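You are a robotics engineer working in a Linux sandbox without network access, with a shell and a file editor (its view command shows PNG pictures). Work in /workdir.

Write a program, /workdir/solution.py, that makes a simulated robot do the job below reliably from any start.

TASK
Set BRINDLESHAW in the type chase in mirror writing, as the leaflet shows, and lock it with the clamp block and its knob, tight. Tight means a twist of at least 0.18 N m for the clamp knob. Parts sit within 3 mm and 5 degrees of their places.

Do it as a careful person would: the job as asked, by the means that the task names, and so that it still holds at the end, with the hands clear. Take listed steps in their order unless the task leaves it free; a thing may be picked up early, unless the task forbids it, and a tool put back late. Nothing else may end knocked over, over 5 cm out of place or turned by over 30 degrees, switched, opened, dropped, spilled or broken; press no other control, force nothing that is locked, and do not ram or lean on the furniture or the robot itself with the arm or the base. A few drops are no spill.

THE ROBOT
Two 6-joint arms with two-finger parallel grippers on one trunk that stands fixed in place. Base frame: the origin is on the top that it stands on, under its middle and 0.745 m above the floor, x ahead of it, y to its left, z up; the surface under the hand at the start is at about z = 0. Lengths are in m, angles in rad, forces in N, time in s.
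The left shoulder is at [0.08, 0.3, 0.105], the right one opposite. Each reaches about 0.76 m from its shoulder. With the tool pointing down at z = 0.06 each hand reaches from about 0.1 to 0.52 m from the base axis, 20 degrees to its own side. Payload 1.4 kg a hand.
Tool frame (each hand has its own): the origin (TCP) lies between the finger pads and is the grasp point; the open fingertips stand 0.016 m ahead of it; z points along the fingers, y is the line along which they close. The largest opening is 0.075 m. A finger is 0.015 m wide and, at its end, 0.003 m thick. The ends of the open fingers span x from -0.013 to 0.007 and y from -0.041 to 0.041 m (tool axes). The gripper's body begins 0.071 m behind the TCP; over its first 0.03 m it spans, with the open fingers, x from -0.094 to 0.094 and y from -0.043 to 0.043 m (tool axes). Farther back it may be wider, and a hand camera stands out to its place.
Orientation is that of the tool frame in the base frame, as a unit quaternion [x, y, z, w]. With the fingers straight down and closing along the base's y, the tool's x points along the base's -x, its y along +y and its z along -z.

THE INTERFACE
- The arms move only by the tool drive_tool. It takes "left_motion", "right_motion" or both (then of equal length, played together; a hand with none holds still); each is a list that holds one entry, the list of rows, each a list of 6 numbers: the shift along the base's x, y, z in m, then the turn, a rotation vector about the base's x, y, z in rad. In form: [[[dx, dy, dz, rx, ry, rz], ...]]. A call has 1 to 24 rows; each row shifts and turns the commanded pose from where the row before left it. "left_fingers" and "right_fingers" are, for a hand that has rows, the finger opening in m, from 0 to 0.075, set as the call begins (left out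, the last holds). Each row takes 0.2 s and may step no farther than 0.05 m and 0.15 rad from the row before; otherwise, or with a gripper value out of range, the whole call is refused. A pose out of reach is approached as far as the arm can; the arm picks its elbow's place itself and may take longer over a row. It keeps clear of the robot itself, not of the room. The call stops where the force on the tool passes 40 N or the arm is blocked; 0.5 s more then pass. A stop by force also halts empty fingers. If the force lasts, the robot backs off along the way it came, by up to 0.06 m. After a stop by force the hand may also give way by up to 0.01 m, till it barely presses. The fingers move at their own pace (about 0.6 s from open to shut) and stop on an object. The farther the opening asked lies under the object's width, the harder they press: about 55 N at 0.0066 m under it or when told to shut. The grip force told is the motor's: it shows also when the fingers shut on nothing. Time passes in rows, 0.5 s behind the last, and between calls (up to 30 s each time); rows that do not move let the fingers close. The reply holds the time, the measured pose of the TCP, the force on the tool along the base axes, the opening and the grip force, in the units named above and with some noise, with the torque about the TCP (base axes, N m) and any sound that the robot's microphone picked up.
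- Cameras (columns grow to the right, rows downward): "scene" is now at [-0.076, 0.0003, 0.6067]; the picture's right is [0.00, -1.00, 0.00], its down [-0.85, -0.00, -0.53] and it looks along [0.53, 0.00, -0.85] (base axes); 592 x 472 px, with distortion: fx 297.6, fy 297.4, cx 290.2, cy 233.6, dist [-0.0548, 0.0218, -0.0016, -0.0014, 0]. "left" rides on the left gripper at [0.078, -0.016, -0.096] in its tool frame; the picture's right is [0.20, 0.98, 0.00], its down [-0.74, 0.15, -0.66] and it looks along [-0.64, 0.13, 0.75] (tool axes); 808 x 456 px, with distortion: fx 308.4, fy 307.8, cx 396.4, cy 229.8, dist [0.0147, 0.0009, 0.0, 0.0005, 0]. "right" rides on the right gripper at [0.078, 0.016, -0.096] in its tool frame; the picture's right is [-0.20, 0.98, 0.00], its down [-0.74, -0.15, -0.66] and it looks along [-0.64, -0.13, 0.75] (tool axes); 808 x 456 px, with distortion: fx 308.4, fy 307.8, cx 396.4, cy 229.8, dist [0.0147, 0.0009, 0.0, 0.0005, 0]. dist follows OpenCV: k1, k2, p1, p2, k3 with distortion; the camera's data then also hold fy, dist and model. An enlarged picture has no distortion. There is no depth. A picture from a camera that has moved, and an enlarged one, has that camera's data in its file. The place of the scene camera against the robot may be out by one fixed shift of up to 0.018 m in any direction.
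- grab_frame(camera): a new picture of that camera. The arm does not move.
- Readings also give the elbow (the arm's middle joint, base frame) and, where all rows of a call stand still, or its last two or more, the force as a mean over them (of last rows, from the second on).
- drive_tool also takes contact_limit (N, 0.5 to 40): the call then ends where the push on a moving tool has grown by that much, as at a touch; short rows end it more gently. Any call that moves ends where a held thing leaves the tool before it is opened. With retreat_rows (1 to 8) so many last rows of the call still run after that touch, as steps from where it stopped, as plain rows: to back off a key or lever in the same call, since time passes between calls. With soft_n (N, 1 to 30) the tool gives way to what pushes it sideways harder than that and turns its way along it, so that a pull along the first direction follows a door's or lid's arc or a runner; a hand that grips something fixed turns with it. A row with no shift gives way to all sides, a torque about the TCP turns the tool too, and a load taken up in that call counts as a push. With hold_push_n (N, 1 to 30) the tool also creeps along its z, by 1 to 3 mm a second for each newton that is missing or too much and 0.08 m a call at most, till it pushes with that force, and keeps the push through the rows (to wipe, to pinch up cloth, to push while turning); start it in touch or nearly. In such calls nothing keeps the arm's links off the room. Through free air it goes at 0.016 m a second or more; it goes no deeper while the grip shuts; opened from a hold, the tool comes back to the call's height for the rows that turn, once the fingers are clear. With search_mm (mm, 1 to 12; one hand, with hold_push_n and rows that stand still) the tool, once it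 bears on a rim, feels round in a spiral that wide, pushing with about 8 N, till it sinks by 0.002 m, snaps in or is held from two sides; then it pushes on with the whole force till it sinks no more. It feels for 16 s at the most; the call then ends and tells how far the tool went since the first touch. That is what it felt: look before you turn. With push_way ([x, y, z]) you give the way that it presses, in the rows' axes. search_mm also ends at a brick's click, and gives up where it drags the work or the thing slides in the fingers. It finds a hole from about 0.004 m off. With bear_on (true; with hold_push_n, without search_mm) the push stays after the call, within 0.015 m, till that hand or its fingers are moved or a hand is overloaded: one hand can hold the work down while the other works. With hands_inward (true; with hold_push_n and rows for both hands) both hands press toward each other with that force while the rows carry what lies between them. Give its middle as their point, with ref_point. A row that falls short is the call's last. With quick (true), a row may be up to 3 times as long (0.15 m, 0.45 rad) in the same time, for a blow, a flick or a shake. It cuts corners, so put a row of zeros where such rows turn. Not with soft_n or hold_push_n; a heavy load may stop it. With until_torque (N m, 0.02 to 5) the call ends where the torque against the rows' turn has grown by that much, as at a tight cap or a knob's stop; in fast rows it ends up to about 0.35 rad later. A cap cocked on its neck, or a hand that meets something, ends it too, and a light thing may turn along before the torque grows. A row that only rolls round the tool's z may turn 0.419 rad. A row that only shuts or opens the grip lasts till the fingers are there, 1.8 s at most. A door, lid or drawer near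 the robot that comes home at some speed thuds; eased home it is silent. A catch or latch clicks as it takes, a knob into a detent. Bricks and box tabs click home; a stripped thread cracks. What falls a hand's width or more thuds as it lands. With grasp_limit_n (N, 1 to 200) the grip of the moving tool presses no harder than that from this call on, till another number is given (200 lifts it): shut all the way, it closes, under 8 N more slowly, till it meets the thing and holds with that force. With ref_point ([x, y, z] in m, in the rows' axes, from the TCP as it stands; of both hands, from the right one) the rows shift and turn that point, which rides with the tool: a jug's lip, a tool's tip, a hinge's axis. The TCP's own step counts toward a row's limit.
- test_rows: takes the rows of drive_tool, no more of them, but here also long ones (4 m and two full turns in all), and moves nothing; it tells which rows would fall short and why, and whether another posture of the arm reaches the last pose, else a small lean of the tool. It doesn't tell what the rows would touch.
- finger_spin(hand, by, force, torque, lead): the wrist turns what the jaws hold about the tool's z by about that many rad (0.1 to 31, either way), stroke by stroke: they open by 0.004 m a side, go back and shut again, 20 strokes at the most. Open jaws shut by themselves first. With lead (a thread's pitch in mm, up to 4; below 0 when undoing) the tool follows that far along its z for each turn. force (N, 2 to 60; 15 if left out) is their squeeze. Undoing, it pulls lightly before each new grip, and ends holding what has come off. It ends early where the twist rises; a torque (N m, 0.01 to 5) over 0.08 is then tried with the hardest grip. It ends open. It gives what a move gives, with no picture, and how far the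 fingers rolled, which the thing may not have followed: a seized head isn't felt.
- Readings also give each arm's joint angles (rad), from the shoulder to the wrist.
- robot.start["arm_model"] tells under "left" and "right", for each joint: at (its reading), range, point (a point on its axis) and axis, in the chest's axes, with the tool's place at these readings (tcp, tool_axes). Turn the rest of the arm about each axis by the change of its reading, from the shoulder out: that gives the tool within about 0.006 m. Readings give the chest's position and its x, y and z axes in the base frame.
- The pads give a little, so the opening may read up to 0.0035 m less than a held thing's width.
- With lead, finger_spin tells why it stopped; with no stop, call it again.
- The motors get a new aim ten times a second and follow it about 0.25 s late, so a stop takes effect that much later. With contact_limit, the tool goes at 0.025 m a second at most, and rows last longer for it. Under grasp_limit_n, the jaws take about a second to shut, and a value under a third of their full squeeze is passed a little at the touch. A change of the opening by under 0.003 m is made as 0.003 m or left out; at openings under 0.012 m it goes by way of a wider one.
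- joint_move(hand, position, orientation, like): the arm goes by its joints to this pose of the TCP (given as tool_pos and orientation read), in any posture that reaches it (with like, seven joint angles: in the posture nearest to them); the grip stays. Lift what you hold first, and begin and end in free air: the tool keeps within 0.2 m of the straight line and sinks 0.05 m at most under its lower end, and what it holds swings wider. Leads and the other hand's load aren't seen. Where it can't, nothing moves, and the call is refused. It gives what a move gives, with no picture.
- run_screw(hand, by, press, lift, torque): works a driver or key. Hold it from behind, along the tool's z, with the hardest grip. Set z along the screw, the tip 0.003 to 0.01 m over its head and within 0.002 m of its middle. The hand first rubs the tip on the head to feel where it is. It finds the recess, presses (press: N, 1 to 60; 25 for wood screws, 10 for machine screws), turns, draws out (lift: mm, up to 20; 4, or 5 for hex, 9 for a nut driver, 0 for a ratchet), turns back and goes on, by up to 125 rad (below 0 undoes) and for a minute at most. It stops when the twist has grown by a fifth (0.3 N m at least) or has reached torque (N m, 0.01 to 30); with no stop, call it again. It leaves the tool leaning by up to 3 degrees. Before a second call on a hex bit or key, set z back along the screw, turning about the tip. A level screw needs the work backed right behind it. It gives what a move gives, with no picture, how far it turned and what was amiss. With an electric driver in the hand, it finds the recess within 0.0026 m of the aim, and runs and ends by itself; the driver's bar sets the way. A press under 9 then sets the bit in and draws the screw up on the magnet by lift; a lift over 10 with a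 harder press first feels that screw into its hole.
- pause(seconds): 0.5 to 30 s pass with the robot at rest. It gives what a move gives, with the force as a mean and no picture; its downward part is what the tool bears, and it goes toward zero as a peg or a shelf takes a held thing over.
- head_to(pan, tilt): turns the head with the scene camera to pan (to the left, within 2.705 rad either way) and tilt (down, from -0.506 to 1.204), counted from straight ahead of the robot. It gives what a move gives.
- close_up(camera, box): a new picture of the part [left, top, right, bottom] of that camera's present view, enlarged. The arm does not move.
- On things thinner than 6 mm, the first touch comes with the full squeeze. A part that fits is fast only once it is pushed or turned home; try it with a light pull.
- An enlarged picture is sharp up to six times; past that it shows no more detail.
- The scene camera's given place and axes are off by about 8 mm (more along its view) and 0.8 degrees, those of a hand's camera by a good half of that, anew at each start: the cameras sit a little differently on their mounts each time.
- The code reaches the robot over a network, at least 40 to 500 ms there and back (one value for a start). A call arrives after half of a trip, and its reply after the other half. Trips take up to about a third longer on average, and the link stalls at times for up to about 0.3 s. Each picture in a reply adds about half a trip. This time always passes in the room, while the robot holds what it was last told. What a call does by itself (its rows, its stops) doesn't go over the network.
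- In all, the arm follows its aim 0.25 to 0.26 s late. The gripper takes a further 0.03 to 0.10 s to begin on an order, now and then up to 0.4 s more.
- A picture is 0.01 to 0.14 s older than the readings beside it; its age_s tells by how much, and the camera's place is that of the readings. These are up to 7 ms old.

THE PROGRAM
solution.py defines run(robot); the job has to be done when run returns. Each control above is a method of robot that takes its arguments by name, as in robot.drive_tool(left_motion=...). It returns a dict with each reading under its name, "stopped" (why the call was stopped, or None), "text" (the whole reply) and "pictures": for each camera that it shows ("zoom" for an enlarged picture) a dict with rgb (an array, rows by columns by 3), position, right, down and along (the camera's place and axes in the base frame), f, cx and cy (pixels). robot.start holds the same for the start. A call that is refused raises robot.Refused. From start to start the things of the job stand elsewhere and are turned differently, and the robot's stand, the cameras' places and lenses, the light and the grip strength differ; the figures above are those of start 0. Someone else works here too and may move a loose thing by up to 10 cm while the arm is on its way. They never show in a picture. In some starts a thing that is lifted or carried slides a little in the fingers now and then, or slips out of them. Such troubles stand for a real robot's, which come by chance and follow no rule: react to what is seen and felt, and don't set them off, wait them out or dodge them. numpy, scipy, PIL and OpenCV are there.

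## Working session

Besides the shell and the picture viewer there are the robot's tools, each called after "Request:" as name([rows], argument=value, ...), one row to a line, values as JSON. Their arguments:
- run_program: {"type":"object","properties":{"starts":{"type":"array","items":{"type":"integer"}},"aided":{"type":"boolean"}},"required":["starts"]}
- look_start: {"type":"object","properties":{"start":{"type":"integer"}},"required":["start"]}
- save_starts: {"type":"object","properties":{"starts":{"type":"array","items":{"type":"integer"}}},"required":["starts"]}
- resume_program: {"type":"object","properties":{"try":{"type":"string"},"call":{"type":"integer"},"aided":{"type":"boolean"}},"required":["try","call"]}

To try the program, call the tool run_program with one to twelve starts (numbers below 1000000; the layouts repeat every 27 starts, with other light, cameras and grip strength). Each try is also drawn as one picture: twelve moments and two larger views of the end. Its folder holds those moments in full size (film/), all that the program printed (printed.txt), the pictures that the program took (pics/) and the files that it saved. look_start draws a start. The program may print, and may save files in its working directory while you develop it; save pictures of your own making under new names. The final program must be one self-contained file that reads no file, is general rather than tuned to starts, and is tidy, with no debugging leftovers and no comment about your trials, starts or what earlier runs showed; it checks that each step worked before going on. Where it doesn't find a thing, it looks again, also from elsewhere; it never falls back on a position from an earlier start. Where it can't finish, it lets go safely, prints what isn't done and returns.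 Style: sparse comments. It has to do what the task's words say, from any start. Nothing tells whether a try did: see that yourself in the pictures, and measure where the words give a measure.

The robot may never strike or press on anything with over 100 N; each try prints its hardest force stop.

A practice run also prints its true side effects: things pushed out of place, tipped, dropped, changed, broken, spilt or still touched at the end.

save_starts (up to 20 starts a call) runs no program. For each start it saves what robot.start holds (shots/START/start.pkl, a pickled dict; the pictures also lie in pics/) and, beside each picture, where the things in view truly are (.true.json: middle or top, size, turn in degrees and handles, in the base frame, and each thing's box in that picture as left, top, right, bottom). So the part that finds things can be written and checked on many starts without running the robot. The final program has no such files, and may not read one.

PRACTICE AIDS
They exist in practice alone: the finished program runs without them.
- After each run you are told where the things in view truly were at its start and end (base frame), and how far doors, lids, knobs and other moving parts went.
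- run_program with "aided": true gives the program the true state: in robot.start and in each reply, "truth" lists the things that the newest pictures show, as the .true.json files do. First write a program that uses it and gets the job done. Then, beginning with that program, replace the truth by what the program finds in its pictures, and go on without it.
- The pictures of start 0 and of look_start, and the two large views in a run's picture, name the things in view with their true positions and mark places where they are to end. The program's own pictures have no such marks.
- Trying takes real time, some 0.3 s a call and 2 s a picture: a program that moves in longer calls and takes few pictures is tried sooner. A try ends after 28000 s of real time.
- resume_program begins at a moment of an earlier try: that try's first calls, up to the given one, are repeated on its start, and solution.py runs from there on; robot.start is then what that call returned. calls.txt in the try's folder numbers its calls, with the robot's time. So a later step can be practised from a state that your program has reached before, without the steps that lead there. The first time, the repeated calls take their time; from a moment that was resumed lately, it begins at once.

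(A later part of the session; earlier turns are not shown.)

```bash
cd /workdir; cat src/world.py
```

```text
class Trouble(Exception):
    pass


class NotFound(Trouble):
    pass


class Stopped(Trouble):
    pass


def standing(shift, turn):
    return np.array([shift, shift, 0.3 * MM, 0.004, 0.004, turn])


def lift(z):
    return pose((0, 0, z))


def yaw_of(t):
    return math.atan2(t[1, 0], t[0, 0])


class World:
    """One Gaussian belief over the errors of the arms and the head and the poses of the things."""
    NOISE = np.diag([0.25 * MM] * 3 + [0.003] * 3) ** 2

    def __init__(self):
        self.value, self.slot, self.cov = {}, {}, np.zeros((0, 0))

    def __getitem__(self, name):
        return self.value[name]

    def __contains__(self, name):
        return name in self.value

    def things(self):
        return {name: t for name, t in self.value.items() if isinstance(name, str)}

    def put(self, name, value, spread):
        if name not in self.slot:
            self.slot[name] = slice(len(self.cov), len(self.cov) + 6)
            self.cov = np.pad(self.cov, (0, 6))
        s = self.slot[name]
        self.cov[s], self.cov[:, s] = 0, 0
        self.cov[s, s] = np.diag(spread) ** 2
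        self.value[name] = value

    def loosen(self, name, spread, keep=1.0):
        s = self.slot[name]
        self.cov[s] *= keep
        self.cov[:, s] *= keep
        self.cov[s, s] += np.diag(spread) ** 2

    def forget(self, name):
        self.value.pop(name, None)

    def seen_from(self, camera, t, name=None):
        """How the pose in which a camera sees a thing at t depends on the belief, and its covariance."""
        h = np.zeros((6, len(self.cov)))
        if name:
            h[:, self.slot[name]] = np.eye(6)
        for key, (speeds, spins) in camera.errors(t[:3, 3]).items():
            h[:, self.slot[key]] = -np.hstack([speeds @ t[:3, :3], spins @ t[:3, :3]]).T
        return h, h @ self.cov @ h.T + self.NOISE

    def tie(self, name, arm):
        """Lets a thing that an arm has put down share that arm's errors."""
        s, h = self.slot[name], -np.diag([1, 1, 0, 0, 0, 1]) @ self.seen_from(arm, self[name])[0]
        h[:, s] = np.eye(6)
        self.cov[s] = h @ self.cov
        self.cov[:, s] = self.cov @ h.T

    def surprise(self, camera, name, fit):
        _, s = self.seen_from(camera, self[name], name)
        d = difference(self[name], fit.pose, np.zeros(3))
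        return d @ np.linalg.solve(np.eye(6) + fit.info @ s, fit.info @ d)

    def observe(self, camera, name, fit):
        h, s = self.seen_from(camera, self[name], name)
        after = np.linalg.inv(np.linalg.inv(s) + fit.info)
        gain = self.cov @ h.T @ np.linalg.inv(s)
        step = gain @ after @ (fit.info @ difference(self[name], fit.pose, np.zeros(3)) + fit.pull)
        self.cov -= gain @ (s - after) @ gain.T
        for key, value in self.value.items():
            part = step[self.slot[key]]
            self.value[key] = value + part if value.ndim == 1 else shifted(value, part, np.zeros(3))
            if value.ndim == 1:
                self.loosen(key, 0.1 * np.abs(part))


class Camera:
    def __init__(self, robot, world, name):
        self.robot, self.world, self.name = robot, world, name
        self.whole = View(robot.start["pictures"][name], self)

    def picture(self, at=None, size=0.0):
        """The whole picture, or a close-up that reaches at least size around a point of the room."""
        if at is None:
            return self.robot.grab_frame(camera=self.name)["pictures"][self.name]
        v = self.whole
        depth = max(apply(inv(self.eye), at)[2], 0.05)
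        half = np.clip(size * v.f[0] / depth, v.h / 12, v.h / 2 - 1) * np.array([v.w / v.h, 1])
        middle = np.clip(v.project(at), half, (v.w, v.h) - half)
        box = [int(side) for side in np.r_[middle - half, middle + half]]
        return self.robot.close_up(camera=self.name, box=box)["pictures"]["zoom"]


class Head(Camera):
    def __init__(self, robot, world):
        super().__init__(robot, world, "scene")
        self.told = None
        world.put(("head", "shift"), np.zeros(6), [0.008] * 3 + [0.002] * 3)
        world.put(("head", "mount"), np.zeros(6), [0.006, 0.006, 0.012, 0.014, 0.014, 0.014])

    @property
    def eye(self):
        shift, mount = self.world["head", "shift"], self.world["head", "mount"]
        return pose(shift[:3], shift[3:]) @ self.told @ pose(mount[:3], mount[3:])

    def errors(self, point):
        def free(t):
            axes = t[:3, :3].T
            return np.vstack([axes, np.cross(axes, point - t[:3, 3])]), np.vstack([0 * axes, axes])
        return {("head", "shift"): free(np.eye(4)), ("head", "mount"): free(self.eye)}

    def turn(self, pan):
        self.robot.head_to(pan=pan, tilt=1.05)
        self.robot.pause(seconds=0.5)
        self.world.loosen(("head", "mount"), [0.001] * 3 + [0.003] * 3)

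    def view(self, at=None, size=0.0):
        pic = self.picture(at, size)
        u, _, v = np.linalg.svd(np.column_stack([pic["right"], pic["down"], pic["along"]]))
        self.told = pose(pic["position"], u @ v)
        return View(pic, self)


class Arm(Camera):
    """Moves one arm through joint space, allowing for the offsets and the friction of its joints."""
    OFFSET = np.radians([[-0.5, 0.5, 0.5, 2.0, 1.0, 0.0], [1.2, 1.0, 1.2, 2.0, 2.0, 3.0]])
    PLAY = np.array([0.003, 0.002, 0.0025, 0.004, 0.004, 0.004])
    BAND = np.array([0.0046, 0.0092, 0.009, 0.007, 0.0068, 0.0077])

    def __init__(self, robot, world, hand):
        super().__init__(robot, world, hand)
        world.put((hand, "offset"), *self.OFFSET.copy())
        world.put((hand, "play"), np.zeros(6), self.PLAY)
        self.q = np.delete(robot.start[hand + "_joint angles"], 2)
        self.read(robot.start)
        self.anchor(self.q, False)
        self.band, self.sag = self.BAND.copy(), np.zeros(6)
        self.lens, self.calibrated = nominal_lens(hand), False
        self.holds, self.in_hand, self.other, self.limits = None, None, None, []

    def read(self, reply):
        h = self.name
        q = inverse(h, pose(reply[h + "_tool_pos"], Rotation.from_quat(reply[h + "_orientation"]).as_matrix()))
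        told = np.delete(reply[h + "_joint angles"], 2)
        if np.abs(q - told).max() > 0.02:
            q = told
        moved = np.linalg.norm(q - self.q)
        keep = 0.92 * math.exp(-moved)
        self.world.value[h, "play"] *= keep
        self.world.loosen((h, "play"), self.PLAY * math.sqrt(1 - keep ** 2), keep)
        self.world.loosen((h, "offset"), self.PLAY * 0.2 * math.sqrt(moved))
        self.q, self.opening, self.squeeze = q, reply[h + "_gripper_width"], reply[h + "_grip_force"]
        self.twist = reply[h + "_ft_torque"][2]

    @property
    def error(self):
        return self.world[self.name, "offset"] + self.world[self.name, "play"]

    @property
    def tool(self):
        return forward(self.name, self.q + self.error)

    @property
    def eye(self):
        return self.tool @ self.lens

    def errors(self, point):
        s, frames = SIDE[self.name], chain(self.name, self.q + self.error)[:6]
        local = ((0, 0, -s), (0, 1, 0), (0, 1, 0), (0, 1, 0), (-s, 0, 0), (0, 0, -s))
        axes = np.array([f[:3, :3] @ axis for f, axis in zip(frames, local)])
        moves = np.cross(axes, point - np.array([f[:3, 3] for f in frames])), axes
        return {(self.name, "offset"): moves, (self.name, "play"): moves}

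    def solids(self, q=None, opening=None):
        q = self.q if q is None else q
        return arm_solids(self.name, q + self.error, round(self.opening if opening is None else opening, 3))

    def leeway(self, q, opening):
        """The room to the robot's body, less around the postures at which the robot would not go on."""
        return (room_to_body(self.name, q, round(opening, 3))
                - sum(0.005 * math.exp(-4 * np.sum((q - at) ** 2)) for at in self.limits))

    def joints(self, t):
        return inverse(self.name, t) - self.error

    def anchor(self, aim, known):
        self.aim, self.commanded, self.aim_known = aim.copy(), forward(self.name, aim), known

    def row_to(self, q):
        t, before = forward(self.name, q), self.commanded
        return np.r_[t[:3, 3] - before[:3, 3], rotvec(t[:3, :3] @ before[:3, :3].T)]

    def rows(self, aims):
        """The rows to a series of joint aims. Rows count to four decimals, so each makes up for what the last lost."""
        for aim in np.clip(aims, Q_LOW + 0.015, Q_HIGH - 0.015):
            n = int(max(np.linalg.norm(self.row_to(aim).reshape(2, 3), axis=1) / (0.035, 0.13))) + 1
            for self.aim in np.linspace(self.aim, aim, n + 1)[1:]:
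                row = self.row_to(self.aim).round(4)
                self.commanded = pose(self.commanded[:3, 3] + row[:3], rot(row[3:]) @ self.commanded[:3, :3])
                yield row.tolist()

    def drive(self, aims, fingers=None, **options):
        """Plays joint aims, and tells why it stopped, if it did."""
        if fingers is not None:
            options[self.name + "_fingers"] = float(fingers)
        rows = self.rows(aims)
        while motion := list(islice(rows, 24)):
            try:
                reply = self.robot.drive_tool(**{self.name + "_motion": [motion]}, **options)
                self.read(reply)
                stop = reply["stopped"]
                if any("out of reach" in key for key in reply):
                    stop = "out of reach"
                    self.limits.append(self.q)
                    note("LIMIT", self.q * 1e3, room_to_body(self.name, self.q, self.opening))
            except self.robot.Refused as refusal:
                stop = f"refused: {refusal}"
            if not stop and np.abs(self.aim - self.q).max() > 0.12:
                stop = "the arm did not follow"
            if stop:
                note("STOPPED", stop, (self.aim - self.q) * 1e3)
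                for arm in (self, self.other):
                    arm.anchor(arm.q, False)
                return stop
        return None

    def reset_aim(self):
        """Rows are relative; in free air this ties them to a known pose again."""
        if not self.aim_known:
            aim = np.clip(self.q, Q_LOW + 0.03, Q_HIGH - 0.03)
            t = forward(self.name, aim)
            with suppress(self.robot.Refused):
                self.read(self.robot.joint_move(
                    hand=self.name, position=t[:3, 3].tolist(), like=np.insert(aim, 2, 0).tolist(),
                    orientation=Rotation.from_matrix(t[:3, :3]).as_quat().tolist()))
                self.anchor(aim, True)
            note("reset aim", self.aim_known, (self.q - aim) * 1e3)

    def move(self, aims, **options):
        stop = self.drive(aims, **options)
        if stop:
            raise Stopped(stop)

    def lead(self, way):
        return self.sag + np.sign(way) * self.band

    def straight(self, t, pace=0.005):
        """Joint aims for a straight way from where the tool is to t, each leading its joint by the friction."""
        here = self.tool
        turn = rotvec(t[:3, :3] @ here[:3, :3].T)
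        n = int(max(np.linalg.norm(t[:3, 3] - here[:3, 3]) / pace, np.linalg.norm(turn) / (8 * pace))) + 1
        qs = [self.joints(pose(here[:3, 3] + s * (t[:3, 3] - here[:3, 3]), rot(s * turn) @ here[:3, :3]))
              for s in np.arange(1, n + 1) / n]
        way = (qs[-1] - self.q) * (np.abs(qs[-1] - self.q) > 0.003)
        return [q + self.lead(way) for q in qs + qs[-1:]]

    def along(self, poses):
        """Joint aims through a series of tool poses."""
        qs = np.array([self.joints(t) for t in poses])
        ways = np.gradient(qs, axis=0)
        aims = qs + self.sag + self.band * np.tanh(ways / 0.002)
        return [*aims, aims[-1]]

    def line(self, t, pace=0.005, **options):
        self.move(self.straight(t, pace), **options)

    def settle(self, t, tolerance=0.6 * MM, tries=4):
        """Brings the tool down to rest at t, each joint always arriving from the same side."""
        goal = self.joints(t)
        way = goal - self.joints(lift(0.012) @ t)
        way[[0, 4, 5]] = 0.02, 0.03, 0.03
        way = np.sign(way) * np.maximum(np.abs(way), 0.02)
        for _ in range(tries):
            goal = self.joints(t)
            back = goal - way + self.lead(-way)
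            self.move([back, back] + [goal - s * way + self.lead(way) for s in (0.75, 0.5, 0.25, 0, 0)])
            late = np.clip(goal - self.q, -0.008, 0.008)
            self.sag = np.clip(self.sag + 0.3 * late, -0.02, 0.02)
            self.band = np.clip(self.band + 0.1 * np.sign(way) * late, 0.5 * self.BAND, 1.6 * self.BAND)
            miss = (self.tool - t)[:3, 3]
            note("settle", miss * 1e3, late * 1e3)
            if np.linalg.norm(miss[:2]) < tolerance:
                break

    def dip(self, depth):
        """Lowers the tool onto something. Far out, only the shoulder moves; other joints would drag it aside."""
        reach = np.linalg.norm(self.tool[:2, 3] - chain(self.name, self.q)[1][:2, 3])
        aims = np.tile(self.aim, (4, 1))
        aims[:, 1] = self.q[1] + self.lead(1)[1] + np.array([1, 2, 3, 3]) / 3 * depth / reach
        self.drive(aims if reach > 0.3 else self.straight(lift(-depth) @ self.tool, 0.003))

    def relax(self):
        self.drive([self.q + self.sag] * 2)

    def grip(self, opening, rows=4, **options):
        return self.drive([self.aim] * rows, fingers=opening, **options)

    def view(self, at=None, size=0.0):
        view = View(self.picture(at, size), self)
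        view.hidden = finger_mask(view, self.tool, self.opening)
        return view

    def calibrate(self):
        """Finds where the camera sits on the hand from the fingertips in its picture."""
        view = View(self.picture(apply(self.tool, (0, 0, 0.008)), 0.033), self)
        cov = np.diag([0.005] * 3 + [0.012] * 3) ** 2
        fit = track([view], lambda eye: finger_edges(self.opening), self.tool, cov, self.lens[:3, 3], 70)
        note("lens", fit.support, difference(self.tool, fit.pose, np.zeros(3)) * U)
        if fit.support > 0.7:
            self.lens, self.calibrated = inv(fit.pose) @ self.eye, True
```

```bash
cd /workdir; grep -h -E "pull|knob down" runs/04[345]_start*/notes.txt | cut -c1-220 | head -90; echo; grep -c -E " pull" runs/0[34]*_start*/notes.txt | grep -v ":0"
```

```text
564 knob down [ 0.5 -0.9 -1.0] [(1.0, [0.231, -0.091, 0.02]), (158.0, [0.134, -0.093, 0.048])]
550 knob down [ 0.7  0.3 -2.3] [(34.0, [0.226, -0.002, 0.02]), (-24.0, [0.145, -0.055, 0.048])]
553 knob down [-1.1  1.3 -2.1] [(-134.0, [0.169, 0.123, 0.02]), (-71.0, [0.237, 0.193, 0.048])]
605 knob down [-1.0 -0.8 -1.8] [(-114.0, [0.182, -0.065, 0.02]), (114.0, [0.221, 0.023, 0.048])]
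592 knob down [ 2.4  0.3 -1.4] [(96.0, [0.217, -0.189, 0.02]), (-174.0, [0.226, -0.285, 0.048])]
623 knob down [-0.9 -0.4 -2.1] [(163.0, [0.188, -0.101, 0.02]), (-120.0, [0.28, -0.13, 0.049])]
663 knob down [-1.4  0.1 -2.0] [(-96.0, [0.226, -0.178, 0.02]), (153.0, [0.236, -0.082, 0.048])]
483 knob down [-0.8  0.3 -1.6] [(-129.0, [0.237, -0.241, 0.02]), (-85.0, [0.297, -0.166, 0.048])]
649 knob down [ 0.2  0.6 -3.2] [(-14.0, [0.171, -0.145, 0.02]), (122.0, [0.078, -0.122, 0.048])]
760 knob down [ 0.9  1.6 -2.8] [(-98.0, [0.156, 0.017, 0.02]), (122.0, [0.169, 0.113, 0.048])]
560 knob down [ 0.3 -0.5 -0.2] [(-12.0, [0.117, -0.126, 0.02]), (-46.0, [0.023, -0.105, 0.048])]
712 knob down [ 0.9 -1.3 -2.4] [(61.0, [0.326, -0.223, 0.02]), (132.0, [0.28, -0.308, 0.048])]
513 knob down [ 0.4  1.1 -2.2] [(-102.0, [0.165, 0.035, 0.02]), (24.0, [0.184, 0.13, 0.048])]
530 knob down [-0.1 -0.4 -2.8] [(-134.0, [0.169, 0.123, 0.02]), (39.0, [0.237, 0.193, 0.048])]
759 knob down [ 0.2 -0.3 -2.1] [(-144.0, [0.209, -0.102, 0.02]), (100.0, [0.287, -0.046, 0.048])]
583 knob down [ 0.6  1.2 -2.0] [(-82.0, [0.242, 0.211, 0.02]), (-5.0, [0.229, 0.307, 0.048])]
678 knob down [-4.3  1.5 -0.0] [(-91.0, [0.42, -0.113, 0.02]), (12.0, [0.423, -0.013, 0.05])]
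695 knob down [-1.0  0.3 -1.4] [(-91.0, [0.42, -0.114, 0.02]), (12.0, [0.421, -0.017, 0.049])]
556 knob down [-0.7 -0.5 -1.9] [(-99.0, [0.183, 0.163, 0.02]), (-174.0, [0.199, 0.258, 0.048])]
715 knob down [-1.1  0.5 -1.3] [(-3.0, [0.108, 0.139, 0.02]), (-75.0, [0.012, 0.145, 0.048])]
603 knob down [-0.2  0.2 -1.6] [(-100.0, [0.151, 0.075, 0.02]), (-66.0, [0.167, 0.17, 0.048])]
672 knob down [-0.9  0.4 -2.0] [(-96.0, [0.226, -0.178, 0.02]), (147.0, [0.236, -0.082, 0.048])]
740 knob down [ 0.0  1.3 -1.9] [(-98.0, [0.156, 0.017, 0.02]), (104.0, [0.169, 0.113, 0.048])]
504 knob down [-0.2 -0.1 -0.5] [(-12.0, [0.117, -0.126, 0.02]), (76.0, [0.023, -0.105, 0.048])]
682 knob down [-0.0 -0.3 -2.5] [(61.0, [0.326, -0.223, 0.02]), (-138.0, [0.28, -0.308, 0.048])]
565 knob down [ 0.6 -0.1 -0.7] [(-2.0, [0.173, 0.123, 0.02]), (180.0, [0.078, 0.124, 0.049])]
570 pull 0.5 [ 0.2 -3.5 -6.6]
576 knob down [ 0.7 -0.3  0.4] [(-12.0, [0.117, -0.126, 0.02]), (-58.0, [0.023, -0.105, 0.048])]
531 knob down [-0.3  0.7 -1.1] [(-75.0, [0.193, 0.12, 0.02]), (-58.0, [0.169, 0.214, 0.048])]
587 knob down [ 1.2  1.0 -0.6] [(1.0, [0.231, -0.091, 0.02]), (134.0, [0.134, -0.094, 0.048])]
554 knob down [ 0.9  0.4 -1.7] [(34.0, [0.226, -0.002, 0.02]), (0.0, [0.146, -0.056, 0.048])]
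537 knob down [-1.4 -0.7 -2.1] [(-102.0, [0.166, 0.035, 0.02]), (63.0, [0.186, 0.13, 0.048])]
571 knob down [-0.1 -0.5 -2.5] [(-134.0, [0.169, 0.123, 0.02]), (36.0, [0.237, 0.193, 0.048])]
714 knob down [ 0.5 -0.4 -1.3] [(-144.0, [0.209, -0.102, 0.02]), (92.0, [0.287, -0.046, 0.048])]
698 knob down [ 0.3  0.3 -2.1] [(-82.0, [0.243, 0.211, 0.02]), (165.0, [0.23, 0.304, 0.048])]
571 knob down [ 0.0  0.2 -1.2] [(-114.0, [0.182, -0.065, 0.02]), (119.0, [0.221, 0.023, 0.048])]
684 knob down [ 0.2 -0.6 -1.7] [(-91.0, [0.42, -0.113, 0.02]), (22.0, [0.422, -0.016, 0.048])]
689 pull 0.7 [-2.7 -2.6 -5.3]
626 knob down [-0.9 -0.5 -0.4] [(96.0, [0.217, -0.189, 0.02]), (-146.0, [0.226, -0.284, 0.049])]

runs/034_start18/notes.txt:1
runs/036_start117/notes.txt:1
runs/040_start157/notes.txt:1
runs/042_start211/notes.txt:1
runs/045_start229/notes.txt:1
runs/045_start252/notes.txt:1
```

```bash
cd /workdir; for f in runs/04[0-5]_start*/notes.txt; do a=$(grep -A3 "knob down" $f | grep -E "knob down|IN CHASE|pull" | sed -E 's/\[\(.*//' | cut -c1-70 | tr '\n' '|'); echo "$(dirname $f | cut -c6-) $a"; done; grep -h -B3 -A4 " pull" runs/0[34]*_start*/notes.txt | cut -c1-200
```

```text
040_start141 654 knob down [ 0.5 -0.0 -1.6] |
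040_start149 586 knob down [-1.5 -1.5 -2.9] |
040_start157 531 knob down [-0.7  0.4 -0.9] |
040_start161 713 knob down [ 0.1 -0.8 -0.0] |
040_start162 579 knob down [-0.2  0.5 -1.5] |
040_start167 599 knob down [-1.7  2.3 -1.2] |609 knob down [-1.2  0.4 -1.0] |
040_start181 635 knob down [-0.9 -0.1 -1.3] |
040_start185 859 knob down [ 0.3  1.1 -2.0] |
040_start191 713 knob down [ 0.8 -1.1 -2.4] |
040_start194 552 knob down [ 0.6 -1.2 -1.9] |
041_start0 
042_start140 588 knob down [-1.1  1.0 -2.0] |
042_start161 716 knob down [ 1.5  0.9 -1.6] |
042_start185 864 knob down [ 0.6  1.6 -2.5] |
042_start188 664 knob down [ 0.5  0.9 -0.7] |
042_start195 839 knob down [ 0.4 -0.4 -1.4] |
042_start203 641 knob down [ 0.2  0.6 -2.8] |
042_start208 513 knob down [-0.5  0.5 -1.8] |
042_start211 541 knob down [-1.1  0.1 -0.6] |
042_start212 762 knob down [ 0.4  1.3 -2.4] |
042_start216 543 knob down [-0.7  0.7 -1.4] |
042_start218 746 knob down [ 1.2 -1.3 -1.5] |
042_start221 599 knob down [-0.3  0.6 -2.2] |
043_start217 564 knob down [ 0.5 -0.9 -1.0] |
043_start219 550 knob down [ 0.7  0.3 -2.3] |
043_start221 553 knob down [-1.1  1.3 -2.1] |
043_start224 605 knob down [-1.0 -0.8 -1.8] |
043_start227 592 knob down [ 2.4  0.3 -1.4] |
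043_start230 623 knob down [-0.9 -0.4 -2.1] |
043_start232 663 knob down [-1.4  0.1 -2.0] |
043_start235 483 knob down [-0.8  0.3 -1.6] |
043_start237 649 knob down [ 0.2  0.6 -3.2] |
043_start239 760 knob down [ 0.9  1.6 -2.8] |
043_start242 560 knob down [ 0.3 -0.5 -0.2] |
043_start245 712 knob down [ 0.9 -1.3 -2.4] |
044_start220 513 knob down [ 0.4  1.1 -2.2] |
044_start221 530 knob down [-0.1 -0.4 -2.8] |
044_start222 759 knob down [ 0.2 -0.3 -2.1] |
044_start223 583 knob down [ 0.6  1.2 -2.0] |
044_start225 678 knob down [-4.3  1.5 -0.0] |695 knob down [-1.0  0.3 -1.4] |
044_start228 556 knob down [-0.7 -0.5 -1.9] |
044_start229 715 knob down [-1.1  0.5 -1.3] |
044_start231 603 knob down [-0.2  0.2 -1.6] |
044_start232 672 knob down [-0.9  0.4 -2.0] |
044_start239 740 knob down [ 0.0  1.3 -1.9] |
044_start242 504 knob down [-0.2 -0.1 -0.5] |
044_start245 682 knob down [-0.0 -0.3 -2.5] |
045_start229 565 knob down [ 0.6 -0.1 -0.7] |
045_start242 576 knob down [ 0.7 -0.3  0.4] |
045_start243 531 knob down [-0.3  0.7 -1.1] |
045_start244 587 knob down [ 1.2  1.0 -0.6] |
045_start246 554 knob down [ 0.9  0.4 -1.7] |
045_start247 537 knob down [-1.4 -0.7 -2.1] |
045_start248 571 knob down [-0.1 -0.5 -2.5] |
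045_start249 714 knob down [ 0.5 -0.4 -1.3] |
045_start250 698 knob down [ 0.3  0.3 -2.1] |
045_start251 571 knob down [ 0.0  0.2 -1.2] |
045_start252 684 knob down [ 0.2 -0.6 -1.7] |
045_start254 626 knob down [-0.9 -0.5 -0.4] |
656 follow chase 0.8 0.92 296 [-0.0  1.9 -0.8  0.1  0.3 -0.4]
656    truth chase [ 0.8 -1.1 -0.9  0.6] 
656 IN CHASE [-1.8  2.7  3.8] [-1.3  2.2 -0.5]
657 pull 0.6 [-0.3  0.9 -8.4]
660 SET knob [-1.8  3.5  6.7 -0.6  0.6 69.8]
664 route right 0 26 0.025
--
568 follow chase 0.83 0.62 420 [-0.2 -1.2  2.8 -0.1 -0.0  0.4]
568    truth chase [-1.5  7.8 -0.5  0.6] 
568 IN CHASE [0.9 3.6 3.5] [0.2 1.1 0.7]
569 pull 0.3 [-3.2 -2.6 -5.1]
572 SET knob [ 1.0  3.7  5.7  0.1 -0.5 87.4]
572 route right 0 25 0.025
575 follow knob 0.94 0.92 82 [-2.4  0.8 -2.2 -0.1  0.2 -0.9]
575    truth knob [ 0.4  9.1 -1.5 75.1] 
--
535 follow chase 0.73 0.63 591 [ 0.6  0.1  2.4 -0.1 -0.7  0.2]
535    truth chase [-8.3  1.1 -0.8  0.8] 
535 IN CHASE [1.7 1.9 3.8] [ 0.5 -0.8  2.0]
536 pull 0.4 [-1.4  2.0 -3.5]
539 SET knob [  2.0   2.0   6.5  -0.1   0.3 117.6]
539 route left 0 36 0.025
542 follow knob 0.95 0.95 82 [-0.3  3.8 -1.7 -0.2  0.2 -0.3]
542    truth knob [-5.1  8.0 -1.2 61.0] 
--
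545 follow chase 0.8 0.68 522 [ 1.0  0.4  3.3 -0.2 -0.8  0.3]
545    truth chase [-9.0  0.7 -0.6  1.0] 
545 IN CHASE [1.3 2.4 3.5] [ 2.0 -2.5  2.2]
546 pull 0.1 [-1.5  0.6 -3.8]
549 SET knob [  1.9   2.4   6.5  -0.1   0.9 139.2]
549 route left 0 33 0.025
552 follow knob 0.99 0.99 82 [ 0.9  4.5 -2.3 -0.1  0.2  0.7]
552    truth knob [-5.8  8.9 -1.7 75.8] 
--
569 follow chase 0.89 0.75 317 [ 2.1 -0.2  4.0  0.3 -0.4 -0.1]
569    truth chase [20.9 -3.2 -0.1 -1.7] 
569 IN CHASE [0.1 2.6 3.8] [-0.2  0.6  0.1]
570 pull 0.5 [ 0.2 -3.5 -6.6]
573 SET knob [ 0.7  3.0  5.9  0.6 -0.3 60.9]
573 route right 0 34 [np.float64(0.019), np.float64(0.076)]
575 route left 0 29 [np.float64(0.061), np.float64(0.039)]
578 follow knob 0.93 0.93 82 [-1.5 -1.4 -2.0 -0.2  0.2  0.8]
--
688 follow chase 0.8 0.64 426 [-0.9 -1.6  2.8  0.1 -0.1  0.2]
688    truth chase [-5.4  6.7 -1.0  1.2] 
688 IN CHASE [1.3 3.0 3.3] [1.5 2.2 0.8]
689 pull 0.7 [-2.7 -2.6 -5.3]
692 SET knob [ 1.2  2.6  6.2  0.0 -0.5 88.2]
692 route right 0 25 [np.float64(0.053), np.float64(0.041)]
695 follow knob 0.91 0.89 82 [-1.5  1.2 -2.5 -0.1  0.2 -0.6]
695    truth knob [-4.0  7.5 -1.6 75.8] 
```

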